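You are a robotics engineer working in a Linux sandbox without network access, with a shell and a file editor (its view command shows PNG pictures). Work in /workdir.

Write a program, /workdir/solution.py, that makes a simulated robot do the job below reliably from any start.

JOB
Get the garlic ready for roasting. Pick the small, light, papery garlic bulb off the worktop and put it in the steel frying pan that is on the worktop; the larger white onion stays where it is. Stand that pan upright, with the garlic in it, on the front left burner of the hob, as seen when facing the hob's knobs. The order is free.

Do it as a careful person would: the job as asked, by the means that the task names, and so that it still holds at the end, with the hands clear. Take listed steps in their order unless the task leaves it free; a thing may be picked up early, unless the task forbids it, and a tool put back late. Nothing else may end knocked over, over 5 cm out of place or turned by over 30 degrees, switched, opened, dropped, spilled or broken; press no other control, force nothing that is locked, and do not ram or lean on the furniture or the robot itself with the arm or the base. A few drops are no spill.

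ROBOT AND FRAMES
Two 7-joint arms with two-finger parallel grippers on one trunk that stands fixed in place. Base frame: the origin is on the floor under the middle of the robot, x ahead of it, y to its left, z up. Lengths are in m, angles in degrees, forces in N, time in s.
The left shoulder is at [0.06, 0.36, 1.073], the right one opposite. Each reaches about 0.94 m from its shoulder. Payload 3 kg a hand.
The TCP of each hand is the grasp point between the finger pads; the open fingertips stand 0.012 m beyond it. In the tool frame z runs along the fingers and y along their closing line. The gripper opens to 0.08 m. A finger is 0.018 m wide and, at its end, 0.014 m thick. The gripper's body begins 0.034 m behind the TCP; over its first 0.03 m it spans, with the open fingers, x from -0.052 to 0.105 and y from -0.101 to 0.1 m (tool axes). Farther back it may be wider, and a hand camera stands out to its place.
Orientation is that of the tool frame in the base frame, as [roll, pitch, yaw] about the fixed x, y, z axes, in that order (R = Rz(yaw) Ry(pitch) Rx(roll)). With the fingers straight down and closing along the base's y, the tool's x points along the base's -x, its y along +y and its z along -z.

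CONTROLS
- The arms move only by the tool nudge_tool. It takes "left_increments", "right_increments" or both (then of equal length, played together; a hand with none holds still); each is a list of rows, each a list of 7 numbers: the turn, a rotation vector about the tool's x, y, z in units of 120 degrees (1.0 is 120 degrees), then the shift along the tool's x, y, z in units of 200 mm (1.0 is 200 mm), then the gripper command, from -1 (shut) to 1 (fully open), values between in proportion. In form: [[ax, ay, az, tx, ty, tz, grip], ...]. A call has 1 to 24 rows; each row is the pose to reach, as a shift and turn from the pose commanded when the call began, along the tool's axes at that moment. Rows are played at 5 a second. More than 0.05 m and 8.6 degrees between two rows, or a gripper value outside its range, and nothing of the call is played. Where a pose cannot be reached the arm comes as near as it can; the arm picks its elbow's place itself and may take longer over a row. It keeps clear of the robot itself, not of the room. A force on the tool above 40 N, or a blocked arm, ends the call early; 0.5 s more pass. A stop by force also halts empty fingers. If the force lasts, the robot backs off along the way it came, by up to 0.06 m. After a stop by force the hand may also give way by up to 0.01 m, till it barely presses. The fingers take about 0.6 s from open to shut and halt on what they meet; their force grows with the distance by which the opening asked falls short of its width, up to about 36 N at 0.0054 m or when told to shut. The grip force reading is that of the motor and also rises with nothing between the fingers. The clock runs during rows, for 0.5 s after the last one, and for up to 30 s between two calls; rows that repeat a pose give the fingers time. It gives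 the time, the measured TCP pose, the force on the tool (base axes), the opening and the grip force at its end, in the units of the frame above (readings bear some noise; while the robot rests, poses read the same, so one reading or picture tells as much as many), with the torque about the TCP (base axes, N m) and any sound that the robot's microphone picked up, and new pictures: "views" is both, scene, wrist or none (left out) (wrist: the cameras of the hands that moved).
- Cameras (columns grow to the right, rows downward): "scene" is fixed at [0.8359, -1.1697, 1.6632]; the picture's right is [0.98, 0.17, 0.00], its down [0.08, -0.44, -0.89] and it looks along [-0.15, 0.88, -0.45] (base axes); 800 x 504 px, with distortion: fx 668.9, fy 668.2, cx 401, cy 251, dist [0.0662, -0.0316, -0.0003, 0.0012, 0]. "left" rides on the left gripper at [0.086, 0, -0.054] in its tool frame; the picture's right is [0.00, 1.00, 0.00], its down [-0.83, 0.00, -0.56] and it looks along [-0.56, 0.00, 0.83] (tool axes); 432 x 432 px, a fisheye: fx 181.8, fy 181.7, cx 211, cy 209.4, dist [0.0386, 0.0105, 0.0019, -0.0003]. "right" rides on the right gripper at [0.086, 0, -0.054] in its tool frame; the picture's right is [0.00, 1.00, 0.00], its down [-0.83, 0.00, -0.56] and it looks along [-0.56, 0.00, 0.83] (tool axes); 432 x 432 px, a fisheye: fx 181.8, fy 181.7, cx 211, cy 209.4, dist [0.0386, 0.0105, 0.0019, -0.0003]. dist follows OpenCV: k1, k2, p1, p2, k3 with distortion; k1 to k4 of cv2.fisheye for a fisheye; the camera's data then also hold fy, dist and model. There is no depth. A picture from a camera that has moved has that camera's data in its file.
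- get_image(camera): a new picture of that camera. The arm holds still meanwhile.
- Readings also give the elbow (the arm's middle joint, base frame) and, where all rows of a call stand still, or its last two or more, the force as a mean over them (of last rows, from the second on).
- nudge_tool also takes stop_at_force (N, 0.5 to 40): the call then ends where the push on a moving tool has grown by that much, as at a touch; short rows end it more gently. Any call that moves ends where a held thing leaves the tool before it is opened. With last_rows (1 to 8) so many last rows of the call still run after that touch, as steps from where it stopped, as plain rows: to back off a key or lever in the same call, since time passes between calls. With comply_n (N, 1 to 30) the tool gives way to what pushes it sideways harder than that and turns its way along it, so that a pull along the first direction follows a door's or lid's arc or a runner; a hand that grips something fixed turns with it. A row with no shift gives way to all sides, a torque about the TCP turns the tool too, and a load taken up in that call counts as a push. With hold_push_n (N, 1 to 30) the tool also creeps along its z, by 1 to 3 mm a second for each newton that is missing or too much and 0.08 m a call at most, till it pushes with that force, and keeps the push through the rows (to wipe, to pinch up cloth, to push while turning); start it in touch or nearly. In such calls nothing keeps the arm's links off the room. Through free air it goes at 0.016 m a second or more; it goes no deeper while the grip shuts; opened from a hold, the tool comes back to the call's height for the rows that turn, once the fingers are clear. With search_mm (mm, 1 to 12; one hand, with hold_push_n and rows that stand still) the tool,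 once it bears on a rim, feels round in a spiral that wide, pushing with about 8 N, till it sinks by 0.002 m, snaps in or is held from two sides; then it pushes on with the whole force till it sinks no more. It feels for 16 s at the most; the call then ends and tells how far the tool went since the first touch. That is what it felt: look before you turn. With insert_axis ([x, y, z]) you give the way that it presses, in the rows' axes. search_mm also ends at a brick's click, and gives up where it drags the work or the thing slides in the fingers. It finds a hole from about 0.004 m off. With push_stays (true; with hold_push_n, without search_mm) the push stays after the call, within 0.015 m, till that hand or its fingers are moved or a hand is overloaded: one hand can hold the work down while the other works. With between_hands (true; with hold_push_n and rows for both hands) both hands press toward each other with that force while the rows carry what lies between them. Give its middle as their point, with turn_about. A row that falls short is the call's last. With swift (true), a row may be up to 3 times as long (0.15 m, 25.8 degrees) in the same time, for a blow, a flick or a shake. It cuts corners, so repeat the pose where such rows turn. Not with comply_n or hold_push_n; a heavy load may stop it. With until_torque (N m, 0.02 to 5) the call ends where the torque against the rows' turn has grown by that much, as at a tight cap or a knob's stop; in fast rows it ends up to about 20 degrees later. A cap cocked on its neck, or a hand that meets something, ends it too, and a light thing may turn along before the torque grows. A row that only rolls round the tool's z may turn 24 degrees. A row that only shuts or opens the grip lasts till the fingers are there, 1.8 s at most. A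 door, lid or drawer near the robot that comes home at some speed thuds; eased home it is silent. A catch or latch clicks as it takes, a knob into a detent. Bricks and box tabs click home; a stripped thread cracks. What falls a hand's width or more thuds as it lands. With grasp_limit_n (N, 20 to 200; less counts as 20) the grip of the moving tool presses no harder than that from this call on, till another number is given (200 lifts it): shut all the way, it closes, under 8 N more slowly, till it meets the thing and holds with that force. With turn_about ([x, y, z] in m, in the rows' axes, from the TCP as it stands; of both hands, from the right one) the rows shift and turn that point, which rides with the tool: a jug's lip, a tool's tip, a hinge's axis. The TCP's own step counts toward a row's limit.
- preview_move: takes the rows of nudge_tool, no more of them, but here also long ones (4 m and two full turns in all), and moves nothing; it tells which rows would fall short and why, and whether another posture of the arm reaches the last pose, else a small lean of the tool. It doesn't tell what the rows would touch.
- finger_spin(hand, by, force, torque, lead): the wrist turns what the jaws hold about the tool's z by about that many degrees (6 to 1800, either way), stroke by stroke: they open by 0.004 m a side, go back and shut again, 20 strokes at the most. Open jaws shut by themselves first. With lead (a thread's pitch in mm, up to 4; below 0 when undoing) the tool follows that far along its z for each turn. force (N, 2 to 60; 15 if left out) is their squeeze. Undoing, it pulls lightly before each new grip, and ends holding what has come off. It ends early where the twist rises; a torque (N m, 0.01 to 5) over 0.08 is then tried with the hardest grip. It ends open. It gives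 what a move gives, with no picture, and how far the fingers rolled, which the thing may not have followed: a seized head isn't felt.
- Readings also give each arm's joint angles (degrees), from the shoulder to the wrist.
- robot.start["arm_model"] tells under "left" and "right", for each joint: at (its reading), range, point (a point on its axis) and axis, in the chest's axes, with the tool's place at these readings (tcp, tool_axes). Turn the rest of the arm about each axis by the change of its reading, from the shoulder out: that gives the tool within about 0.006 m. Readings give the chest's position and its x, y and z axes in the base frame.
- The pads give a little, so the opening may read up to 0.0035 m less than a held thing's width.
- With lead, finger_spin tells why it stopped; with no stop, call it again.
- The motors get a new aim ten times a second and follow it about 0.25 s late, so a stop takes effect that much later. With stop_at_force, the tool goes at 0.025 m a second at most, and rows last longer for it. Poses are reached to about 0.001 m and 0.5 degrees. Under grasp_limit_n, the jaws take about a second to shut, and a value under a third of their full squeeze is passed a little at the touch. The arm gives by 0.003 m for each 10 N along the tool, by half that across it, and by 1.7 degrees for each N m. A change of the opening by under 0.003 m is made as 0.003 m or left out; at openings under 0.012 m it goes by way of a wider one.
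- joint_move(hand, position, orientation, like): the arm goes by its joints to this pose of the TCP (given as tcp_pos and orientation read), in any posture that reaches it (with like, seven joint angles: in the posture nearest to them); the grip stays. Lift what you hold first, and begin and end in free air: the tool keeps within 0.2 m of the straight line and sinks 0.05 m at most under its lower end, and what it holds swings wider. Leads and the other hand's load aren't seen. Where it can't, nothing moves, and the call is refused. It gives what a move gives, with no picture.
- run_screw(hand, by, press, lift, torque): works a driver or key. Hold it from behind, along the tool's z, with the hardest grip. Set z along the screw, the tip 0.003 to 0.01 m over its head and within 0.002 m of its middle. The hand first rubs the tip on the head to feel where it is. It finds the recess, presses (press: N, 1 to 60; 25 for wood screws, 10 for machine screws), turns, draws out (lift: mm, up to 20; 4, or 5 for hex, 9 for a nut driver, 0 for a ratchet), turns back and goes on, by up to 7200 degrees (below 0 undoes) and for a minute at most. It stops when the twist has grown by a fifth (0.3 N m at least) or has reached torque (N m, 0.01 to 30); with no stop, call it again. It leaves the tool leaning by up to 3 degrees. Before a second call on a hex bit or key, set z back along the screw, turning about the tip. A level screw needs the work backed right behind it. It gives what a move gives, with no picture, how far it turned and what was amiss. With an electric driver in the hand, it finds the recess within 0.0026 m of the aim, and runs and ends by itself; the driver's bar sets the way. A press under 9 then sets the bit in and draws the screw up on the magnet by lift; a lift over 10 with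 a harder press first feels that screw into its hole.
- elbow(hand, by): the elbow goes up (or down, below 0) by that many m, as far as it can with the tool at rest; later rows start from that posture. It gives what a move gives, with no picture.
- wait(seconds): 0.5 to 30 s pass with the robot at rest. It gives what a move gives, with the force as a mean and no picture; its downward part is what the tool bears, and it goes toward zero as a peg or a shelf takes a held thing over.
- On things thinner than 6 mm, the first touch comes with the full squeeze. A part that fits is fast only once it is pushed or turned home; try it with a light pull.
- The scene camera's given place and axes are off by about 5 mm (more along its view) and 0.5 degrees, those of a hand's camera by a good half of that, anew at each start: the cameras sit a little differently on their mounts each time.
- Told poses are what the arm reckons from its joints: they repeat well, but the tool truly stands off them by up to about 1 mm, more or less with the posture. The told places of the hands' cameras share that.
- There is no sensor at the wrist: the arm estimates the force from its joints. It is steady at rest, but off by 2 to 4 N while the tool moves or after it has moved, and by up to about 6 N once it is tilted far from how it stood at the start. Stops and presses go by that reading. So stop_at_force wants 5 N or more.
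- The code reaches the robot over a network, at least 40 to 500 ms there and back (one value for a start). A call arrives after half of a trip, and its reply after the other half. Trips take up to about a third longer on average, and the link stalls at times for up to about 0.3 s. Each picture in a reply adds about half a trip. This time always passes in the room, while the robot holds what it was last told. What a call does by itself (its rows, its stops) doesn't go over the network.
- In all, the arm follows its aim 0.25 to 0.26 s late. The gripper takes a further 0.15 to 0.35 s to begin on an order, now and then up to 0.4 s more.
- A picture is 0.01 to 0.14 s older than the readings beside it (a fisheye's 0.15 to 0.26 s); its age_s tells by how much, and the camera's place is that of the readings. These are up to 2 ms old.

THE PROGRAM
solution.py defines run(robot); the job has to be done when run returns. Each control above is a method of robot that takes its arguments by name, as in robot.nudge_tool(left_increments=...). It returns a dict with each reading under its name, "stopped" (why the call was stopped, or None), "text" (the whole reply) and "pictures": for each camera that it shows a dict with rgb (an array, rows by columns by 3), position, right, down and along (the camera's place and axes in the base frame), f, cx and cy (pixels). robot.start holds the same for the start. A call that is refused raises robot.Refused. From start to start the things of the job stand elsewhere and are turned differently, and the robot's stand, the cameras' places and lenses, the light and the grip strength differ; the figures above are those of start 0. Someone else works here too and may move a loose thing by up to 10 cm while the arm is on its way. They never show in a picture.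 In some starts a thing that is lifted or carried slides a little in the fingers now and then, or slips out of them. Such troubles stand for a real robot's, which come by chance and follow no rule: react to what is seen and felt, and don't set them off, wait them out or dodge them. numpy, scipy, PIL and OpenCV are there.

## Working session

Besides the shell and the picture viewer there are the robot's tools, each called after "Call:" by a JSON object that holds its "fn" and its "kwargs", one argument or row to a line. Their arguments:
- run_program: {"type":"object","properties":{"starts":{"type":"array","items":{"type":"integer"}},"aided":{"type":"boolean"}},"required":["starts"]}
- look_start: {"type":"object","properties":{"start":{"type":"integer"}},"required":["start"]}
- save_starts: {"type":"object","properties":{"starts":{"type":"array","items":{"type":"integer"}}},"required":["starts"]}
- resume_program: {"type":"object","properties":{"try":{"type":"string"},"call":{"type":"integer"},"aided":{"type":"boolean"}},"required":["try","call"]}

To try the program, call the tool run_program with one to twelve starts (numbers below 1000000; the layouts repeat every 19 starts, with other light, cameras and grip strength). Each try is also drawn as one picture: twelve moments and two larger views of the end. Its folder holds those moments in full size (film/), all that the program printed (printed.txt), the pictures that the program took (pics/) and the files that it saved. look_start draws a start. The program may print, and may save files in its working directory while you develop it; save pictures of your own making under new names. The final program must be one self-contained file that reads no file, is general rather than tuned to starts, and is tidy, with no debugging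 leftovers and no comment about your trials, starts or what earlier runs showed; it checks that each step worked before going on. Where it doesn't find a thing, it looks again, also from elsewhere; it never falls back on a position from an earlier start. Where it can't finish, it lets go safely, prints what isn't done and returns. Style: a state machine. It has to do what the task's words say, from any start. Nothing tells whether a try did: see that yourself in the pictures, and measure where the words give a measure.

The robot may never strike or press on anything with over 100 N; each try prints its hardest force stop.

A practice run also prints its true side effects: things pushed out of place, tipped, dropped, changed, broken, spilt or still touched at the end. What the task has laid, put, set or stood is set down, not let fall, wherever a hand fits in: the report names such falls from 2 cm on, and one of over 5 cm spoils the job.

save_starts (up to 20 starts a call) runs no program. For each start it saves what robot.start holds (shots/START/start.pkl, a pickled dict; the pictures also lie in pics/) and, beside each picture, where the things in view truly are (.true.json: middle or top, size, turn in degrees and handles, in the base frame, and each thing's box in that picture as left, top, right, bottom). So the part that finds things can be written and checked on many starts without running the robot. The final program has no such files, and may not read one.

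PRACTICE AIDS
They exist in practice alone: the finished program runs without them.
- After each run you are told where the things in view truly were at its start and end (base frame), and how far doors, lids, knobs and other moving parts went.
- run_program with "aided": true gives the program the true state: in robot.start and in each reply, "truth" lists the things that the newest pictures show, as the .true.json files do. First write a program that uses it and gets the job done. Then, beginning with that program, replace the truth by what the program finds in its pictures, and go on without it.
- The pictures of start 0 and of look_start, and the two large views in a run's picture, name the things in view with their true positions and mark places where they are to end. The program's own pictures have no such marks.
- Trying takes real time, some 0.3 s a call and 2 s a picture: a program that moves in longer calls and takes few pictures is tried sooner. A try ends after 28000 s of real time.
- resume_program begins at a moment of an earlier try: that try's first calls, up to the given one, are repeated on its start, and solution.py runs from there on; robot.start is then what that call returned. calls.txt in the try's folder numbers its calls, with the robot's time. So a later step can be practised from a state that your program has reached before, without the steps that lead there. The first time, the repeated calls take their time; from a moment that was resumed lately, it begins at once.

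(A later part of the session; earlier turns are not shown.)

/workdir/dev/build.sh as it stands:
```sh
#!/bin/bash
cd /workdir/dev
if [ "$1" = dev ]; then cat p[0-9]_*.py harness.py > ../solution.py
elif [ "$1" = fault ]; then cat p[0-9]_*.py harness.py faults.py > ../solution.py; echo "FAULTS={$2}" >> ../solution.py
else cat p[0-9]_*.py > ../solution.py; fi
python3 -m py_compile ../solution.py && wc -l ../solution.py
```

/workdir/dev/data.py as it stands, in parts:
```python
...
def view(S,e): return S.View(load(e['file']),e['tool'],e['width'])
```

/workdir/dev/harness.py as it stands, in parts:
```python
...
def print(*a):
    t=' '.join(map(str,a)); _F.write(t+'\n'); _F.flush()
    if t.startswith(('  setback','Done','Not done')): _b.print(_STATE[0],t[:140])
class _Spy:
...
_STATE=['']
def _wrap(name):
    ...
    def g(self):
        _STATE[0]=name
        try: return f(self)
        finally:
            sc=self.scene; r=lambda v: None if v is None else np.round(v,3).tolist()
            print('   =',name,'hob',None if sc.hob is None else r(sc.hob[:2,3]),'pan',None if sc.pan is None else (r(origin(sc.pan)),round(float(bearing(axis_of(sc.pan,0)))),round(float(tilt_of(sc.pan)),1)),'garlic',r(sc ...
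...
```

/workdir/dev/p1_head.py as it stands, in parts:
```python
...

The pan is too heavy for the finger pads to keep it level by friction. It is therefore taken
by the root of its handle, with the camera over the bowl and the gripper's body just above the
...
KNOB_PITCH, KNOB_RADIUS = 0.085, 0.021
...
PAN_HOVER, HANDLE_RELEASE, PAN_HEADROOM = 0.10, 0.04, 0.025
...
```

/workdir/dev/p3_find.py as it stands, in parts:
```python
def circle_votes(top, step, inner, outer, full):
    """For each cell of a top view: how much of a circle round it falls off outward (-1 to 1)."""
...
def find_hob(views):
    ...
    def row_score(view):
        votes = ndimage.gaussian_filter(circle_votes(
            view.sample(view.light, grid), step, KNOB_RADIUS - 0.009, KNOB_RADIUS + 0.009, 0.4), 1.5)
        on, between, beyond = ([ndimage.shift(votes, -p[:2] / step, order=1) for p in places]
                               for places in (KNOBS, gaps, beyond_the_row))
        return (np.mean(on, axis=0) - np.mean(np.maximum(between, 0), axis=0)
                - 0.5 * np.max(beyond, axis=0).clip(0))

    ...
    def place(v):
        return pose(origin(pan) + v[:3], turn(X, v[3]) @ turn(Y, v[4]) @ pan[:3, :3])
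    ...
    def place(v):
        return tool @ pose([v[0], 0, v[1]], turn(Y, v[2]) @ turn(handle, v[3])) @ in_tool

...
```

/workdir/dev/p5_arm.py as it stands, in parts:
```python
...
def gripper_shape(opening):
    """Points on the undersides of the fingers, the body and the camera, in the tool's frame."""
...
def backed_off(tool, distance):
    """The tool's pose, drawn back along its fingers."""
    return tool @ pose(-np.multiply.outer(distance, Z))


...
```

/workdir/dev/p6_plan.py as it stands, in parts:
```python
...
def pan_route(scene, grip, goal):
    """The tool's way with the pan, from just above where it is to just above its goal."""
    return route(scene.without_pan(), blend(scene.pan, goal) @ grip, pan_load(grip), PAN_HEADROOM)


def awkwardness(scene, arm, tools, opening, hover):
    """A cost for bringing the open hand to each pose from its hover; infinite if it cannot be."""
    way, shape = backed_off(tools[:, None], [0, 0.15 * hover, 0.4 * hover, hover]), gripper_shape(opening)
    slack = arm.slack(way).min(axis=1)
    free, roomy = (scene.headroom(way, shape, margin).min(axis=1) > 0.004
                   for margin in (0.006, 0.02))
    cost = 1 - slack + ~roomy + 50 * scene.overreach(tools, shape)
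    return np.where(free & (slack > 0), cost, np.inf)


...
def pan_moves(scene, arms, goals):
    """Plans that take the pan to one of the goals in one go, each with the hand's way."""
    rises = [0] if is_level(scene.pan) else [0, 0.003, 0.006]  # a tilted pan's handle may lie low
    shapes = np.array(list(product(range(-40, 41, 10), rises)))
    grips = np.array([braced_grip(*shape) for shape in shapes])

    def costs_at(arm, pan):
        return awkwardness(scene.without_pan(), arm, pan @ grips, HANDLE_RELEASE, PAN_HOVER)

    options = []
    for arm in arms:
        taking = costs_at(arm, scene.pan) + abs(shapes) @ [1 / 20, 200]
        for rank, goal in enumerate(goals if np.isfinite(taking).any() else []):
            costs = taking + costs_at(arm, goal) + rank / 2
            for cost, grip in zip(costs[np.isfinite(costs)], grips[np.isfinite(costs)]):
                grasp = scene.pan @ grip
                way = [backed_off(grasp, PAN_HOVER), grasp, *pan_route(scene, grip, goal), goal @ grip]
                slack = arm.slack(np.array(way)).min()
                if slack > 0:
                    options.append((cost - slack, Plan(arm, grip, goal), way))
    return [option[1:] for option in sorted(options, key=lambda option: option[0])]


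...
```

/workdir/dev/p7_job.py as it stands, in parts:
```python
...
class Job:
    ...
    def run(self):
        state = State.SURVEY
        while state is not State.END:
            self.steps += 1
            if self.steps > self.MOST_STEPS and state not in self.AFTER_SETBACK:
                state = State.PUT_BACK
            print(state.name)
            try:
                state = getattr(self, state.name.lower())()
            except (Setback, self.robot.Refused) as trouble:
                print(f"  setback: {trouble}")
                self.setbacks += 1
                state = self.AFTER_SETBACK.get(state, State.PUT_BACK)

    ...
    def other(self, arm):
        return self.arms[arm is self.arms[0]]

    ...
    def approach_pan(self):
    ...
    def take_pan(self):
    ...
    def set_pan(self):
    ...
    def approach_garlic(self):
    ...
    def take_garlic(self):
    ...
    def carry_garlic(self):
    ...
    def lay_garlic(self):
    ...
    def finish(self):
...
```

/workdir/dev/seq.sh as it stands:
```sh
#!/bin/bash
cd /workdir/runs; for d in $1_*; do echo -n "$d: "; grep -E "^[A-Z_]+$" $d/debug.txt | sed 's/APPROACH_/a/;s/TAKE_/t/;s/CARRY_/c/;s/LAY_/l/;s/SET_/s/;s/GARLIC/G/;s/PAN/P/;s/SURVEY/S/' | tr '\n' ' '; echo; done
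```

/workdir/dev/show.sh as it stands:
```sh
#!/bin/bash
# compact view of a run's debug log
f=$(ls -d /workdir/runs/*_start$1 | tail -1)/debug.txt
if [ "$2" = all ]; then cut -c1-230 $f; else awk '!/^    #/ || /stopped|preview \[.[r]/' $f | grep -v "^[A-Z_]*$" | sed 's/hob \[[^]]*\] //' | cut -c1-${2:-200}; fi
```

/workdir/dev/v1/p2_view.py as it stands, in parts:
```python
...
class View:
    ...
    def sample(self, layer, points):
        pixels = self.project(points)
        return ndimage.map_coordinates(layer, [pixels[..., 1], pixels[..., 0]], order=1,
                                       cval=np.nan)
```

Call:
{"fn": "run_program", "kwargs": {
  "starts": [13,4,7,5,17,3,2,12],
  "aided": true
}}

```text
start 13: the program ran to its end; ended at 176 s after 81 calls; force stops 0; side effects: none; picture: runs/014_start13/film.png
truly, at the start (base frame, m): garlic middle [0.67, 0.137, 0.959], turned -140.0 degrees; steel frying pan middle [0.687, -0.094, 0.996], turned -21.0 degrees; front left burner top [0.775, -0.36, 0.99], turned 180.0 degrees; front left burner knob middle [0.63, -0.41, 0.96], turned to 0.0 degrees (shut 0.0, open 160.0); back left burner knob middle [0.63, -0.495, 0.96], turned to 0.0 degrees (shut 0.0, open 160.0)
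truly, at the end (base frame, m): garlic middle [0.773, -0.363, 1.016], turned -180.0 degrees; steel frying pan middle [0.779, -0.438, 1.045], turned -89.0 degrees; front left burner top [0.775, -0.36, 0.99], turned 180.0 degrees; front left burner knob middle [0.63, -0.41, 0.96], turned to 0.0 degrees (shut 0.0, open 160.0); back left burner knob middle [0.63, -0.495, 0.96], turned to 0.0 degrees (shut 0.0, open 160.0); middle burner knob middle [0.63, -0.58, 0.96], turned to 0.0 degrees (shut 0.0, open 160.0); onion middle [0.74, 0.359, 0.97], turned 180.0 degrees; front right burner knob middle [0.63, -0.665, 0.96], turned to 0.0 degrees (shut 0.0, open 160.0)
truly, parts that move: front left burner knob turns from 0 (shut) to 160 (open) degrees: 0 at the start, 0 to 0 on the way, 0 at the end; back left burner knob turns from 0 (shut) to 160 (open) degrees: 0 at the start, 0 to 0 on the way, 0 at the end; middle burner knob turns from 0 (shut) to 160 (open) degrees: 0 at the start, 0 to 0 on the way, 0 at the end; front right burner knob turns from 0 (shut) to 160 (open) degrees: 0 at the start, 0 to 0 on the way, 0 at the end; back right burner knob turns from 0 (shut) to 160 (open) degrees: 0 at the start, 0 to 0 on the way, 0 at the end; oven temperature knob turns from 0 (shut) to 210 (open) degrees: 0 at the start, 0 to 0 on the way, 0 at the end
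FAULT ('pull', 1)
carry_pan   setback: the pan has left the fingers
finish Done: the pan stands on the front left burner with the garlic in it.

start 4: the program ran to its end; ended at 179 s after 87 calls; force stops 0; side effects: none; picture: runs/014_start4/film.png
truly, at the start (base frame, m): garlic middle [0.82, 0.282, 0.959], turned -61.0 degrees; steel frying pan middle [0.794, 0.039, 0.996], turned 119.0 degrees; front left burner top [0.875, -0.31, 0.99], turned 180.0 degrees
truly, at the end (base frame, m): garlic middle [0.874, -0.317, 1.016], turned 58.0 degrees; steel frying pan middle [0.793, -0.31, 1.045], turned 179.0 degrees; front left burner top [0.875, -0.31, 0.99], turned 180.0 degrees; back left burner knob middle [0.73, -0.445, 0.96], turned to 0.0 degrees (shut 0.0, open 160.0); front left burner knob middle [0.73, -0.36, 0.96], turned to 0.0 degrees (shut 0.0, open 160.0); middle burner knob middle [0.73, -0.53, 0.96], turned to 0.0 degrees (shut 0.0, open 160.0); front right burner knob middle [0.73, -0.615, 0.96], turned to 0.0 degrees (shut 0.0, open 160.0)
truly, parts that move: front left burner knob turns from 0 (shut) to 160 (open) degrees: 0 at the start, 0 to 0 on the way, 0 at the end; back left burner knob turns from 0 (shut) to 160 (open) degrees: 0 at the start, 0 to 0 on the way, 0 at the end; middle burner knob turns from 0 (shut) to 160 (open) degrees: 0 at the start, 0 to 0 on the way, 0 at the end; oven temperature knob turns from 0 (shut) to 210 (open) degrees: 0 at the start, 0 to 0 on the way, 0 at the end; front right burner knob turns from 0 (shut) to 160 (open) degrees: 0 at the start, 0 to 0 on the way, 0 at the end; back right burner knob turns from 0 (shut) to 160 (open) degrees: 0 at the start,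 0 to 0 on the way, 0 at the end; oven timer knob turns from 0 (shut) to 240 (open) degrees: 0 at the start, 0 to 0 on the way, 0 at the end
FAULT ('pull', 1)
finish Done: the pan stands on the front left burner with the garlic in it.

start 7: the program ran to its end; ended at 160 s after 83 calls; force stops 0; side effects: none; picture: runs/014_start7/film.png
truly, at the start (base frame, m): garlic middle [0.689, 0.32, 0.959], turned 154.0 degrees; steel frying pan middle [0.698, 0.005, 0.996], turned -51.0 degrees; front left burner top [0.775, -0.31, 0.99], turned 180.0 degrees
truly, at the end (base frame, m): garlic middle [0.77, -0.317, 1.016], turned 97.0 degrees; steel frying pan middle [0.772, -0.394, 1.045], turned -89.0 degrees; front left burner top [0.775, -0.31, 0.99], turned 180.0 degrees; back left burner knob middle [0.63, -0.445, 0.96], turned to 0.0 degrees (shut 0.0, open 160.0); front left burner knob middle [0.63, -0.36, 0.96], turned to 0.0 degrees (shut 0.0, open 160.0); middle burner knob middle [0.63, -0.53, 0.96], turned to 0.0 degrees (shut 0.0, open 160.0); front right burner knob middle [0.63, -0.615, 0.96], turned to 0.0 degrees (shut 0.0, open 160.0); back right burner knob middle [0.63, -0.7, 0.96], turned to 0.0 degrees (shut 0.0, open 160.0); onion middle [0.74, 0.615, 0.97], turned 180.0 degrees
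truly, parts that move: front left burner knob turns from 0 (shut) to 160 (open) degrees: 0 at the start, 0 to 0 on the way, 0 at the end; back left burner knob turns from 0 (shut) to 160 (open) degrees: 0 at the start, 0 to 0 on the way, 0 at the end; middle burner knob turns from 0 (shut) to 160 (open) degrees: 0 at the start, 0 to 0 on the way, 0 at the end; front right burner knob turns from 0 (shut) to 160 (open) degrees: 0 at the start, 0 to 0 on the way, 0 at the end; back right burner knob turns from 0 (shut) to 160 (open) degrees: 0 at the start, 0 to 0 on the way, 0 at the end; oven temperature knob turns from 0 (shut) to 210 (open) degrees: 0 at the start, 0 to 0 on the way, 0 at the end; oven timer knob turns from 0 (shut) to 240 (open) degrees: 0 at the start, 0 to 0 on the way, 0 at the end; blender rotor turns from 0 (shut) to 360 (open) degrees: -0 at the start, -0 to -0 on the way, -0 at the end
FAULT ('pull', 1)
set_pan   setback: the pan has left the fingers
finish Done: the pan stands on the front left burner with the garlic in it.

start 5: the program ran to its end; ended at 139 s after 71 calls; force stops 0; side effects: none; picture: runs/014_start5/film.png
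truly, at the start (base frame, m): garlic middle [0.739, 0.481, 0.959], turned 112.0 degrees; steel frying pan middle [0.734, 0.16, 0.996], turned 134.0 degrees; front left burner top [0.825, -0.26, 0.99], turned -180.0 degrees
truly, at the end (base frame, m): garlic middle [0.83, -0.266, 1.016], turned 96.0 degrees; steel frying pan middle [0.757, -0.26, 1.045], turned 178.0 degrees; front left burner top [0.825, -0.26, 0.99], turned 180.0 degrees; back left burner knob middle [0.68, -0.395, 0.96], turned to 0.0 degrees (shut 0.0, open 160.0); middle burner knob middle [0.68, -0.48, 0.96], turned to 0.0 degrees (shut 0.0, open 160.0); front left burner knob middle [0.68, -0.31, 0.96], turned to 0.0 degrees (shut 0.0, open 160.0); front right burner knob middle [0.68, -0.565, 0.96], turned to 0.0 degrees (shut 0.0, open 160.0); back right burner knob middle [0.68, -0.65, 0.96], turned to 0.0 degrees (shut 0.0, open 160.0)
truly, parts that move: front left burner knob turns from 0 (shut) to 160 (open) degrees: 0 at the start, 0 to 0 on the way, 0 at the end; back left burner knob turns from 0 (shut) to 160 (open) degrees: 0 at the start, 0 to 0 on the way, 0 at the end; middle burner knob turns from 0 (shut) to 160 (open) degrees: 0 at the start, 0 to 0 on the way, 0 at the end; front right burner knob turns from 0 (shut) to 160 (open) degrees: 0 at the start, 0 to 0 on the way, 0 at the end; oven temperature knob turns from 0 (shut) to 210 (open) degrees: 0 at the start, 0 to 0 on the way, 0 at the end; back right burner knob turns from 0 (shut) to 160 (open) degrees: 0 at the start, 0 to 0 on the way, 0 at the end; oven timer knob turns from 0 (shut) to 240 (open) degrees: 0 at the start, 0 to 0 on the way, 0 at the end
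finish Done: the pan stands on the front left burner with the garlic in it.

start 17: the program ran to its end; ended at 211 s after 94 calls; force stops 0; side effects: none; picture: runs/014_start17/film.png
truly, at the start (base frame, m): garlic middle [0.734, 0.318, 0.959], turned 83.0 degrees; steel frying pan middle [0.724, 0.023, 0.996], turned -113.0 degrees; front left burner top [0.825, -0.31, 0.99], turned -180.0 degrees; front left burner knob middle [0.68, -0.36, 0.96], turned to 0.0 degrees (shut 0.0, open 160.0)
truly, at the end (base frame, m): garlic middle [0.816, -0.316, 1.016], turned 75.0 degrees; steel frying pan middle [0.742, -0.31, 1.045], turned 178.0 degrees; front left burner top [0.825, -0.31, 0.99], turned 180.0 degrees; back left burner knob middle [0.68, -0.445, 0.96], turned to 0.0 degrees (shut 0.0, open 160.0); front left burner knob middle [0.68, -0.36, 0.96], turned to 0.0 degrees (shut 0.0, open 160.0); middle burner knob middle [0.68, -0.53, 0.96], turned to 0.0 degrees (shut 0.0, open 160.0); front right burner knob middle [0.68, -0.615, 0.96], turned to 0.0 degrees (shut 0.0, open 160.0)
truly, parts that move: front left burner knob turns from 0 (shut) to 160 (open) degrees: 0 at the start, 0 to 0 on the way, 0 at the end; back left burner knob turns from 0 (shut) to 160 (open) degrees: 0 at the start, 0 to 0 on the way, 0 at the end; middle burner knob turns from 0 (shut) to 160 (open) degrees: 0 at the start, 0 to 0 on the way, 0 at the end; front right burner knob turns from 0 (shut) to 160 (open) degrees: 0 at the start, 0 to 0 on the way, 0 at the end; oven temperature knob turns from 0 (shut) to 210 (open) degrees: 0 at the start, 0 to 0 on the way, 0 at the end; back right burner knob turns from 0 (shut) to 160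 (open) degrees: 0 at the start, 0 to 0 on the way, 0 at the end; oven timer knob turns from 0 (shut) to 240 (open) degrees: 0 at the start, 0 to 0 on the way, 0 at the end
finish Done: the pan stands on the front left burner with the garlic in it.

start 3: the program ran to its end; ended at 187 s after 92 calls; force stops 0; side effects: none; picture: runs/014_start3/film.png
truly, at the start (base frame, m): garlic middle [0.717, 0.313, 0.959], turned -126.0 degrees; steel frying pan middle [0.654, -0.02, 0.996], turned 180.0 degrees; front left burner top [0.775, -0.26, 0.99], turned 180.0 degrees; front left burner knob middle [0.63, -0.31, 0.96], turned to 0.0 degrees (shut 0.0, open 160.0); back left burner knob middle [0.63, -0.395, 0.96], turned to 0.0 degrees (shut 0.0, open 160.0); middle burner knob middle [0.63, -0.48, 0.96], turned to 0.0 degrees (shut 0.0, open 160.0); front right burner knob middle [0.63, -0.565, 0.96], turned to 0.0 degrees (shut 0.0, open 160.0); left hob grate middle [0.867, -0.263, 0.97], turned -90.0 degrees
truly, at the end (base frame, m): garlic middle [0.773, -0.255, 1.016], turned -176.0 degrees; steel frying pan middle [0.697, -0.257, 1.045], turned -179.0 degrees; front left burner top [0.775, -0.261, 0.99], turned -180.0 degrees; back left burner knob middle [0.63, -0.395, 0.96], turned to 0.0 degrees (shut 0.0, open 160.0); middle burner knob middle [0.63, -0.48, 0.96], turned to 0.0 degrees (shut 0.0, open 160.0); front left burner knob middle [0.63, -0.31, 0.96], turned to 0.0 degrees (shut 0.0, open 160.0); front right burner knob middle [0.63, -0.565, 0.96], turned to 0.0 degrees (shut 0.0, open 160.0); onion middle [0.74, 0.43, 0.97], turned 180.0 degrees; back right burner knob middle [0.63, -0.65, 0.96], turned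 to 0.0 degrees (shut 0.0, open 160.0)
truly, parts that move: front left burner knob turns from 0 (shut) to 160 (open) degrees: 0 at the start, 0 to 0 on the way, 0 at the end; back left burner knob turns from 0 (shut) to 160 (open) degrees: 0 at the start, 0 to 0 on the way, 0 at the end; middle burner knob turns from 0 (shut) to 160 (open) degrees: 0 at the start, 0 to 0 on the way, 0 at the end; front right burner knob turns from 0 (shut) to 160 (open) degrees: 0 at the start, 0 to 0 on the way, 0 at the end; oven temperature knob turns from 0 (shut) to 210 (open) degrees: 0 at the start, 0 to 0 on the way, 0 at the end; back right burner knob turns from 0 (shut) to 160 (open) degrees: 0 at the start, 0 to 0 on the way, 0 at the end; blender rotor turns from 0 (shut) to 360 (open) degrees: -0 at the start, -0 to -0 on the way, -0 at the end
FAULT drop ('pan', 0.15) at 0.145
carry_pan   setback: the pan has left the fingers
finish Done: the pan stands on the front left burner with the garlic in it.

start 2: the program ran to its end; ended at 242 s after 116 calls; force stops 0; side effects: none; picture: runs/014_start2/film.png
truly, at the start (base frame, m): garlic middle [0.757, 0.297, 0.959], turned 91.0 degrees; steel frying pan middle [0.716, 0.047, 0.996], turned 129.0 degrees; front left burner top [0.825, -0.31, 0.99], turned 180.0 degrees; front left burner knob middle [0.68, -0.36, 0.96], turned to 0.0 degrees (shut 0.0, open 160.0); back left burner knob middle [0.68, -0.445, 0.96], turned to 0.0 degrees (shut 0.0, open 160.0)
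truly, at the end (base frame, m): garlic middle [0.829, -0.309, 1.016], turned 4.0 degrees; steel frying pan middle [0.75, -0.308, 1.045], turned -179.0 degrees; front left burner top [0.825, -0.311, 0.99], turned -180.0 degrees; back left burner knob middle [0.68, -0.445, 0.96], turned to 0.0 degrees (shut 0.0, open 160.0); front left burner knob middle [0.68, -0.36, 0.96], turned to 0.0 degrees (shut 0.0, open 160.0); middle burner knob middle [0.68, -0.53, 0.96], turned to 0.0 degrees (shut 0.0, open 160.0); front right burner knob middle [0.68, -0.615, 0.96], turned to 0.0 degrees (shut 0.0, open 160.0)
truly, parts that move: front left burner knob turns from 0 (shut) to 160 (open) degrees: 0 at the start, 0 to 0 on the way, 0 at the end; back left burner knob turns from 0 (shut) to 160 (open) degrees: 0 at the start, 0 to 0 on the way, 0 at the end; middle burner knob turns from 0 (shut) to 160 (open) degrees: 0 at the start, 0 to 0 on the way, 0 at the end; oven temperature knob turns from 0 (shut) to 210 (open) degrees: 0 at the start, 0 to 0 on the way, 0 at the end; front right burner knob turns from 0 (shut) to 160 (open) degrees: 0 at the start, 0 to 0 on the way, 0 at the end; oven timer knob turns from 0 (shut) to 240 (open) degrees: 0 at the start, 0 to 0 on the way, 0 at the end; back right burner knob turns from 0 (shut) to 160 (open) degrees: 0 at the start, 0 to 0 on the way, 0 at the end; blender rotor turns from 0 (shut) to 360 (open) degrees: -0 at the start, -0 to -0 on the way, -0 at the end
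carry_pan   setback: the pan has left the fingers
FAULT drop ('pan', 0.1) at 0.095
carry_pan   setback: injected: the held thing left the tool
finish Done: the pan stands on the front left burner with the garlic in it.

start 12: the program ran to its end; ended at 146 s after 73 calls; force stops 0; side effects: none; picture: runs/014_start12/film.png
truly, at the start (base frame, m): garlic middle [0.739, 0.117, 0.959], turned 149.0 degrees; steel frying pan middle [0.704, -0.133, 0.996], turned 180.0 degrees; front left burner top [0.825, -0.36, 0.99], turned 180.0 degrees; front left burner knob middle [0.68, -0.41, 0.96], turned to 0.0 degrees (shut 0.0, open 160.0); back left burner knob middle [0.68, -0.495, 0.96], turned to 0.0 degrees (shut 0.0, open 160.0); middle burner knob middle [0.68, -0.58, 0.96], turned to 0.0 degrees (shut 0.0, open 160.0)
truly, at the end (base frame, m): garlic middle [0.812, -0.348, 1.016], turned 85.0 degrees; steel frying pan middle [0.746, -0.358, 1.045], turned 179.0 degrees; front left burner top [0.825, -0.361, 0.99], turned -180.0 degrees; front left burner knob middle [0.68, -0.41, 0.96], turned to 0.0 degrees (shut 0.0, open 160.0); back left burner knob middle [0.68, -0.495, 0.96], turned to 0.0 degrees (shut 0.0, open 160.0); middle burner knob middle [0.68, -0.58, 0.96], turned to 0.0 degrees (shut 0.0, open 160.0); front right burner knob middle [0.68, -0.665, 0.96], turned to 0.0 degrees (shut 0.0, open 160.0)
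truly, parts that move: front left burner knob turns from 0 (shut) to 160 (open) degrees: 0 at the start, 0 to 0 on the way, 0 at the end; back left burner knob turns from 0 (shut) to 160 (open) degrees: 0 at the start, 0 to 0 on the way, 0 at the end; middle burner knob turns from 0 (shut) to 160 (open) degrees: 0 at the start, 0 to 0 on the way, 0 at the end; oven temperature knob turns from 0 (shut) to 210 (open) degrees: 0 at the start, 0 to 0 on the way, 0 at the end; front right burner knob turns from 0 (shut) to 160 (open) degrees: 0 at the start, 0 to 0 on the way, 0 at the end; back right burner knob turns from 0 (shut) to 160 (open) degrees: 0 at the start, 0 to 0 on the way, 0 at the end; oven timer knob turns from 0 (shut) to 240 (open) degrees: 0 at the start, 0 to 0 on the way, 0 at the end
FAULT drop ('pan', 0.13) at 0.13
carry_pan   setback: the pan has left the fingers
finish Done: the pan stands on the front left burner with the garlic in it.
```

```bash
cd /workdir/dev; ./seq.sh 014; f(){ ./show.sh $1 all | grep -v EXTRA | sed 's/ onion.*//; s/hob \[[^]]*\] //; s/ M \[[^]]*\]//; s/garlic \[.*//' | grep -v "TRUE $" ; }; for s in 13 7 2; do echo "== $s"; f $s | grep -B7 -A1 -m1 "setback" | cut -c1-170; done; echo; f 4 | grep -A12 -m1 PULL_PAN | cut -c1-130
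```

```text
014_start12: S aP tP cP cP PUT_BACK LET_GO S aP tP cP cP sP S aG tG cG lG S FINISH 
014_start13: S PULL_P S aP tP cP PUT_BACK LET_GO S aP tP cP cP cP sP S aG tG cG lG S FINISH 
014_start17: S aP tP cP cP sP S aP tP cP cP sP S aG tG cG lG S aG tG cG lG S FINISH 
014_start2: S aP tP cP PUT_BACK LET_GO S aP tP cP cP cP PUT_BACK LET_GO S aP tP cP cP cP sP S aG tG cG lG S aG tG cG lG S FINISH 
014_start3: S aP tP cP cP PUT_BACK LET_GO S aP tP cP cP sP S aG tG cG lG S aG tG cG lG S FINISH 
014_start4: S PULL_P S aP tP cP cP cP sP S aG tG cG lG S aG tG cG lG S FINISH 
014_start5: S aP tP cP cP cP sP S aG tG cG lG S aG tG cG lG S FINISH 
014_start7: S PULL_P S aP tP cP cP cP cP sP PUT_BACK LET_GO S aG tG cG lG S aG tG cG lG S FINISH 
== 13
    #25 r 3 t 54.3 [0.7306, -0.0714, 0.9947] [171.4, -5.6, 156.0] F [-1.2, -1.5, -0.2] w 0.015 q7 43.4 
    #26 image right
    #27 r 7 t 57.3 [0.7305, -0.0711, 1.0201] [171.5, -5.5, 156.0] F [0.2, -1.4, -0.7] w 0.0 q7 43.9 stopped in row 7 (right hand): the held thing left the tool; the comma
      TRUE ng pan [0.697, -0.046, 0.996, -30.0, 0]
   = take_pan pan ([0.625, -0.009, 0.94], -30, 0.0) 
CARRY_PAN
   = carry_pan pan ([0.625, -0.009, 0.94], -30, 0.0) 
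  setback: the pan has left the fingers
PUT_BACK
== 7
CARRY_PAN
    #33 image right
    #34 r 9 t 61.2 [0.7719, -0.4328, 1.0708] [176.7, -20.9, 93.3] F [0.4, 0.7, 1.4] w 0.0 q7 70.1 stopped in row 9 (right hand): the held thing left the tool; the command
      TRUE ng pan [0.772, -0.394, 1.045, -89.0, 0]
   = carry_pan pan ([0.743, -0.214, 1.019], -81, 7.9) 
SET_PAN
   = set_pan pan ([0.743, -0.214, 1.019], -81, 7.9) 
  setback: the pan has left the fingers
PUT_BACK
== 2
    #12 r 3 t 25.5 [0.6862, 0.0849, 0.9945] [-171.9, -5.6, -57.3] F [-2.4, 0.2, 0.3] w 0.0149 q7 -75.7 
    #13 image right
    #14 r 7 t 28.1 [0.686, 0.0842, 1.02] [-171.6, -5.6, -57.2] F [-0.5, -0.5, 0.1] w 0.0 q7 -76.5 stopped in row 7 (right hand): the held thing left the tool; the command
      TRUE ng pan [0.715, 0.051, 0.996, 127.0, 0]
   = take_pan pan ([0.763, -0.01, 0.94], 129, 0.0) 
CARRY_PAN
   = carry_pan pan ([0.763, -0.01, 0.94], 129, 0.0) 
  setback: the pan has left the fingers
PUT_BACK

PULL_PAN
    #7 r 11 t 12.1 [0.7782, -0.0772, 1.0696] [-180.0, 15.1, -173.8] F [-0.1, 0.2, 0.0] w 0.08 q7 20.0 
    #8 image right
    #9 r 3 t 14.2 [0.778, -0.0772, 1.0699] [179.9, 15.1, -173.8] F [-0.3, 0.6, 0.2] w 0.0 q7 20.0 
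    #10 r 8 t 18.9 [0.8027, -0.0729, 0.973] [-180.0, 15.1, -173.8] F [-0.1, 0.7, 1.8] w 0.0 q7 20.4 
    #11 r 6 t 22.4 [0.7652, -0.1336, 0.9754] [-180.0, 15.1, -174.2] F [2.1, 5.0, 3.4] w 0.0 q7 17.7 
      TRUE ng pan [0.78, -0.01, 0.996, 112.0, 0]
    #12 r 3 t 23.6 [0.7652, -0.1337, 0.9754] [179.9, 15.1, -174.3] F [2.3, 4.7, 3.8] w 0.0 q7 17.7 
    #13 r 5 t 25.2 [0.7493, -0.1362, 1.0309] [-180.0, 15.0, -174.3] F [0.3, 0.2, -1.9] w 0.0 q7 17.3 
   = pull_pan pan ([0.83, -0.029, 0.94], 119, 0.0) 
SURVEY
    #14 r 10 t 27.8 [0.6206, -0.2202, 1.2207] [-179.8, 12.2, -179.5] F [-0.2, 0.5, -0.3] w 0.0 q7 15.2 
    #15 l 11 t 30.6 [0.6213, 0.2202, 1.2193] [179.8, 11.7, -179.9] F [-0.2, 0.0, -1.0] w 0.08 q7 15.7 
```

```bash
cd /workdir/dev; python3 - <<'EOF'
def sub(f,a,b):
    s=open(f).read(); assert s.count(a)==1,(f,a,s.count(a)); open(f,'w').write(s.replace(a,b))
sub('p7_job.py','''            print(state.name)
''','')
sub('p7_job.py','''            except (Setback, self.robot.Refused) as trouble:
                print(f"  setback: {trouble}")''','''            except (Setback, self.robot.Refused, ValueError) as trouble:  # ValueError: a failed fit
                print(f"Setback in {state.name}: {trouble}")''')
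sub('harness.py',"        _STATE[0]=name\n","        _STATE[0]=name; print(name.upper())\n")
sub('harness.py',"('  setback','Done','Not done')): _b.print(_STATE[0],t[:140])","('Setback','Done','Not done')): _b.print(t[:140])")
sub('p1_head.py','''The pan is too heavy for''','''The pan goes to the burner first. Where one arm cannot take the pan or the garlic all the way,
it sets it down on the worktop for the other.

The pan is too heavy for''')
EOF
./build.sh; awk 'length>100{print FILENAME":"FNR": "length}' p[0-9]_*.py; python3 -m pyflakes ../solution.py 2>&1 | head; python3 - <<'EOF'
import re,ast
s=open('/workdir/solution.py').read()
names=set(re.findall(r'\b[A-Z][A-Z_]{2,}\b',s))|set(re.findall(r'def (\w+)',s))
print([n for n in names if len(re.findall(r'\b'+n+r'\b',s))<2])
EOF
cat p7_job.py
```

```text
1258 ../solution.py
p3_find.py:56: 101
p6_plan.py:58: 106
p6_plan.py:145: 103
python3.13: No module named pyflakes
['carry_garlic', 'lay_garlic', 'carry_pan', 'take_garlic', 'take_pan', 'pull_pan', 'approach_garlic', 'approach_pan', 'put_back', 'let_go', 'set_pan', 'finish']


# ----------------------------------------------------------------------- state machine

class State(Enum):
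    SURVEY = auto()
    APPROACH_PAN = auto()
    TAKE_PAN = auto()
    CARRY_PAN = auto()
    SET_PAN = auto()
    PULL_PAN = auto()
    APPROACH_GARLIC = auto()
    TAKE_GARLIC = auto()
    CARRY_GARLIC = auto()
    LAY_GARLIC = auto()
    PUT_BACK = auto()
    LET_GO = auto()
    FINISH = auto()
    END = auto()


class Job:
    """Each state is the method of the same name: it does one step and returns the next state.
    A step that has not worked raises Setback; the hand is then emptied for a new survey."""

    AFTER_SETBACK = {State.PUT_BACK: State.LET_GO, State.LET_GO: State.SURVEY,
                     State.SURVEY: State.SURVEY, State.FINISH: State.END}
    MOST_SETBACKS, MOST_STEPS = 10, 100

    def __init__(self, robot):
        self.robot = robot
        self.arms = [Arm(robot, "left"), Arm(robot, "right")]
        self.scene = Scene()
        self.plan = None
        self.source = None  # the tool's pose where the thing in hand was taken
        self.camera_error = None  # in the tool's frame, as found with the pan still standing
        self.setbacks = self.steps = 0

    def run(self):
        state = State.SURVEY
        while state is not State.END:
            self.steps += 1
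            if self.steps > self.MOST_STEPS and state not in self.AFTER_SETBACK:
                state = State.PUT_BACK
            try:
                state = getattr(self, state.name.lower())()
            except (Setback, self.robot.Refused, ValueError) as trouble:  # ValueError: a failed fit
                print(f"Setback in {state.name}: {trouble}")
                self.setbacks += 1
                state = self.AFTER_SETBACK.get(state, State.PUT_BACK)

    # Helpers.

    def other(self, arm):
        return self.arms[arm is self.arms[0]]

    def travel(self, arm, goal):
        """Take an empty hand to a pose."""
        if not arm.is_at(goal):
            line = arm.line(arm.tool, goal)
            if self.scene.hob is not None:
                line = route(self.scene, line, gripper_shape(arm.width), 0.04)
            arm.move(np.concatenate([line, [goal]]), BRISK)

    def stand_at(self, arm, position):
        self.travel(arm, pose(position, turn(Y, -12) @ FINGERS_DOWN))

    def stand_back(self, arm):
        self.stand_at(arm, WAITING_PLACE * [1, arm.sign, 1])

    def adopt(self, plans):
        """Take the first plan that the robot finds it can follow, with the other arm away."""
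        for plan, way in islice(plans, 16):
            arm = plan.arm
            self.stand_back(self.other(arm))
            if arm.can_follow([*arm.line(arm.tool, way[0]), *way]):
                self.plan = plan
                return True
        return False

    def choose(self):
        """The state for what is left to do. The pan goes first: empty, it has nothing to spill."""
        scene = self.scene
        if scene.pan_on_burner() and scene.in_pan(scene.garlic):
            return State.FINISH
        if not scene.pan_on_burner():
            if self.adopt(pan_plans(scene, self.arms)):
                return State.APPROACH_PAN
            if self.adopt(pan_pulls(scene, self.arms)):
                return State.PULL_PAN
        if scene.garlic is not None and not scene.in_pan(scene.garlic) and is_level(scene.pan):
            if self.adopt(garlic_plans(scene, self.arms)):
                return State.APPROACH_GARLIC
        return State.SURVEY

    def look_from(self, places):
        """Both hands' pictures from these places. The hand that moves outward goes first."""
        moves = zip(self.arms, places)
        for arm, place in sorted(moves, key=lambda m: m[0].sign * (m[0].tool[1, 3] - m[1][1])):
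            self.stand_at(arm, place)
        return [arm.look() for arm in self.arms]

    def look_into_pan(self):
        """A picture from above the pan, whose wall can hide the garlic from the side."""
        for arm in self.arms:
            for _, lay in lays_in_pan(self.scene, arm)[:1]:
                self.stand_back(self.other(arm))
                self.travel(arm, backed_off(lay, GARLIC_HOVER))
                return [arm.look()]
        return []

    def hover_over(self, thing, height):
        """Bring the plan's hand, open, to its hover over a thing, and take a picture."""
        arm = self.plan.arm
        if arm.width < WIDE_OPEN - 0.003:
            arm.set_fingers(WIDE_OPEN)
        self.travel(arm, backed_off(thing @ self.plan.grip, height))
        return arm.look()

    def close_on(self, name, widths, squeeze):
        arm = self.plan.arm
        self.source = arm.tool
        arm.set_fingers(0, grasp_limit_n=squeeze)
        if not arm.holds(widths):
            raise Setback(f"the fingers have not got the {name}")

    def release(self, opening):
        arm = self.plan.arm
        arm.set_fingers(opening)
        arm.move([backed_off(arm.tool, 0.06)], GENTLE)

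    def look_at_held_pan(self):
        """Update the pan's pose and the grip from the picture."""
        arm = self.plan.arm
        if not arm.holds(HANDLE_WIDTHS):
            raise Setback("the pan has left the fingers")
        view = arm.look()
        view.eye -= arm.tool[:3, :3] @ self.camera_error
        pan = refind_held_pan(view, arm.tool, self.plan.grip)
        if pan is None:
            raise Setback("the pan is not seen in the hand")
        self.scene.pan, self.plan.grip = pan, np.linalg.inv(pan) @ arm.tool

    # States.

    def survey(self):
        """Look the worktop over, from one place after another, till it is clear what to do."""
        scene = self.scene
        if self.setbacks > self.MOST_SETBACKS or self.steps > self.MOST_STEPS:
            return State.FINISH
        for places in VIEWPOINTS:
            views = self.look_from(places)
            if scene.hob is None:
                scene.hob = find_hob(views)
            scene.pan = find_pan(views)
            if scene.hob is None or scene.pan is None:
                continue
            scene.find_vegetables(views)
            if scene.garlic is None:
                scene.find_vegetables(self.look_into_pan())
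            if scene.garlic is not None or places is VIEWPOINTS[-1]:
                state = self.choose()
                if state is not State.SURVEY:
                    return state
        return State.FINISH

    def approach_pan(self):
        scene, expected = self.scene, self.scene.pan
        pan = refind_pan(self.hover_over(expected, PAN_HOVER), expected)
        if pan is None:
            raise Setback("the pan is not where it was")
        if scene.in_pan(scene.garlic):
            scene.garlic = scene.garlic + origin(pan) - origin(expected)
        scene.pan = pan
        if level_distance(origin(pan), origin(expected)) > 0.012:
            return self.choose()
        return State.TAKE_PAN

    def take_pan(self):
        scene, arm = self.scene, self.plan.arm
        grasp = scene.pan @ self.plan.grip
        arm.set_fingers(HANDLE_RELEASE)
        arm.move(backed_off(grasp, [0.05, 0]), GENTLE, stop_at_force=8)
        self.close_on("pan's handle", HANDLE_WIDTHS, FULL_SQUEEZE)
        error = sight_error(arm.look(), scene.pan)
        if error is None:
            raise Setback("the pan is not in the hand as it should be")
        self.camera_error = error @ arm.tool[:3, :3]
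        scene.garlic = scene.without_pan().garlic
        arm.move([shifted(arm.tool, PAN_HEADROOM * Z)], (0.006, 1))
        return State.CARRY_PAN

    def carry_pan(self):
        """Carry the pan one stretch, after a look at how it hangs."""
        self.look_at_held_pan()
        line = pan_route(self.scene, self.plan.grip, self.plan.goal)
        marks = progress(line, GENTLE)
        stretches = int(marks[-1] / 9) + 1
        self.plan.arm.move(line[marks <= marks[-1] / stretches], GENTLE)
        return State.CARRY_PAN if stretches > 1 else State.SET_PAN

    def set_pan(self):
        arm = self.plan.arm
        self.look_at_held_pan()
        rest = self.plan.goal @ self.plan.grip
        arm.move([shifted(rest, 0.012 * Z)], (0.006, 1))
        arm.lower(0.024, force=10)
        if abs(arm.tool[2, 3] - rest[2, 3]) > 0.01:
            raise Setback("the pan has not come to rest at the expected height")
        self.release(HANDLE_RELEASE)
        return State.SURVEY

    def pull_pan(self):
        """Slide a pan whose handle is out of reach to a better place."""
        arm, expected = self.plan.arm, self.scene.pan
        pan = refind_bowl(self.hover_over(expected, PAN_HOVER), expected)
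        if pan is None:
            raise Setback("the pan is not where it was")
        pull = origin(self.plan.goal) - origin(expected)
        arm.set_fingers(0)
        arm.move(backed_off(pan @ self.plan.grip, [0.05, 0]), GENTLE, stop_at_force=8)
        arm.move([shifted(arm.tool, pull + 0.012 * unit(pull))], GENTLE, stop_at_force=15)
        self.release(0)
        return State.SURVEY

    def approach_garlic(self):
        scene, expected = self.scene, self.scene.garlic
        scene.find_vegetables([self.hover_over(pose(expected), GARLIC_HOVER)])
        if scene.garlic is None:
            raise Setback("the garlic is not seen from above")
        if level_distance(scene.garlic, expected) > 0.012:
            return self.choose()
        return State.TAKE_GARLIC

    def take_garlic(self):
        scene, arm, expected = self.scene, self.plan.arm, self.scene.garlic
        arm.move([backed_off(shifted(self.plan.grip, expected), 0.045)], GENTLE, stop_at_force=8)
        scene.find_vegetables([arm.look()])
        if scene.garlic is None or level_distance(scene.garlic, expected) > 0.012:
            raise Setback("the garlic is not below the fingers")
        grasp = shifted(self.plan.grip, scene.garlic)
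        arm.move(backed_off(grasp, [0.035, 0]), GENTLE, stop_at_force=8)
        self.close_on("garlic", GARLIC_WIDTHS, GARLIC_SQUEEZE)
        scene.garlic = None
        return State.CARRY_GARLIC

    def carry_garlic(self):
        scene, arm, other = self.scene, self.plan.arm, self.other(self.plan.arm)
        for way, lay in garlic_carries(scene, arm, other):
            if arm.can_follow([arm.tool, *way, lay]):
                break
        else:
            raise Setback("there is no way to lay the garlic down")
        arm.move(way, GENTLE)
        self.plan.goal = lay
        if not scene.in_pan(origin(lay)):
            return State.LAY_GARLIC
        view, expected = arm.look(), scene.pan
        pan = refind_bowl(view, expected)
        if pan is None:
            pan = find_pan([view, other.look()])
        if pan is None:
            raise Setback("the pan is not where it was")
        scene.pan = pan
        if level_distance(origin(pan), origin(expected)) > 0.015:
            return State.CARRY_GARLIC
        return State.LAY_GARLIC

    def lay_garlic(self):
        arm, lay = self.plan.arm, self.plan.goal
        arm.move([shifted(lay, 0.012 * Z)], GENTLE, stop_at_force=8)
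        arm.lower(0.015, force=6)
        if not arm.holds(GARLIC_WIDTHS):
            raise Setback("the garlic has left the fingers")
        self.release(GARLIC_RELEASE)
        return State.SURVEY

    def put_back(self):
        """Bring what the hand still holds back over the place where it was taken."""
        arm = self.plan.arm
        if arm.holds(HANDLE_WIDTHS):
            scene, load = self.scene.without_pan(), pan_load(self.plan.grip)
        elif arm.holds(GARLIC_WIDTHS):
            scene, load = self.scene, garlic_load()
        else:
            return State.LET_GO
        if level_distance(origin(arm.tool), origin(self.source)) > 0.01:
            arm.move(route(scene, arm.line(arm.tool, self.source), load, PAN_HEADROOM), GENTLE)
        return State.LET_GO

    def let_go(self):
        """Set down what the hand still holds, and draw the hand away."""
        arm = self.plan.arm
        if arm.holds(HANDLE_WIDTHS) or arm.holds(GARLIC_WIDTHS):
            arm.lower(arm.tool[2, 3] - WORKTOP, force=10)
        self.release(max(arm.width + 0.02, HANDLE_RELEASE))
        return State.SURVEY

    def finish(self):
        scene = self.scene
        garlic_done = scene.in_pan(scene.garlic)
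        pan_done = scene.hob is not None and scene.pan is not None and scene.pan_on_burner()
        if not garlic_done:
            print("Not done: the garlic is not seen in the pan.")
        if not pan_done:
            print("Not done: the pan is not seen standing on the front left burner.")
        if garlic_done and pan_done:
            print("Done: the pan stands on the front left burner with the garlic in it.")
        for arm in self.arms:
            self.stand_back(arm)
        return State.END


def run(robot):
    Job(robot).run()
```

```bash
cd /workdir/dev; python3 - <<'EOF'
def sub(f,a,b):
    s=open(f).read(); assert s.count(a)==1,(f,a,s.count(a)); open(f,'w').write(s.replace(a,b))
sub('p3_find.py','''        votes = ndimage.gaussian_filter(circle_votes(
            view.sample(view.light, grid), step, KNOB_RADIUS - 0.009, KNOB_RADIUS + 0.009, 0.4), 1.5)
''','''        top = view.sample(view.light, grid)
        votes = circle_votes(top, step, KNOB_RADIUS - 0.009, KNOB_RADIUS + 0.009, 0.4)
        votes = ndimage.gaussian_filter(votes, 1.5)
''')
sub('p6_plan.py','''    way, shape = backed_off(tools[:, None], [0, 0.15 * hover, 0.4 * hover, hover]), gripper_shape(opening)
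''','''    way = backed_off(tools[:, None], hover * np.array([0, 0.15, 0.4, 1]))
    shape = gripper_shape(opening)
''')
sub('p6_plan.py','''                grasp = scene.pan @ grip
                way = [backed_off(grasp, PAN_HOVER), grasp, *pan_route(scene, grip, goal), goal @ grip]
''','''                way = [*backed_off(scene.pan @ grip, [PAN_HOVER, 0]),
                       *pan_route(scene, grip, goal), goal @ grip]
''')
sub('p7_job.py','''    def approach_pan(self):
''','''    def approach_pan(self):
        """Hover over the handle and find the pan anew from there."""
''')
sub('p7_job.py','''    def take_pan(self):
''','''    def take_pan(self):
        """Grip the handle, check the hold in a picture, and lift."""
''')
sub('p7_job.py','''    def set_pan(self):
''','''    def set_pan(self):
        """Lower the pan till it is borne, and let go."""
''')
sub('p7_job.py','''    def approach_garlic(self):
''','''    def approach_garlic(self):
        """Hover over the garlic and find it anew from there."""
''')
sub('p7_job.py','''    def take_garlic(self):
''','''    def take_garlic(self):
        """Go down in two steps, with a last look between them, and grip lightly."""
''')
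sub('p7_job.py','''    def carry_garlic(self):
''','''    def carry_garlic(self):
        """Bring the garlic over its next place. If that is the pan, see that it is still there."""
''')
sub('p7_job.py','''    def lay_garlic(self):
''','''    def lay_garlic(self):
        """Lower the garlic till it touches, and let go."""
''')
sub('p7_job.py','''    def finish(self):
''','''    def finish(self):
        """Tell what the last survey showed, and take the hands away."""
''')
EOF
awk 'length>100{print FILENAME":"FNR": "length}' p[0-9]_*.py
./build.sh fault "1:('garlic',0.16),8:('garlic',0.135),11:('garlic',0.115),15:('garlic',0.145),12:('shift garlic',(0.05,0.07)),3:('shift pan last',(0.03,0.05))"
```

```text
1370 ../solution.py
```

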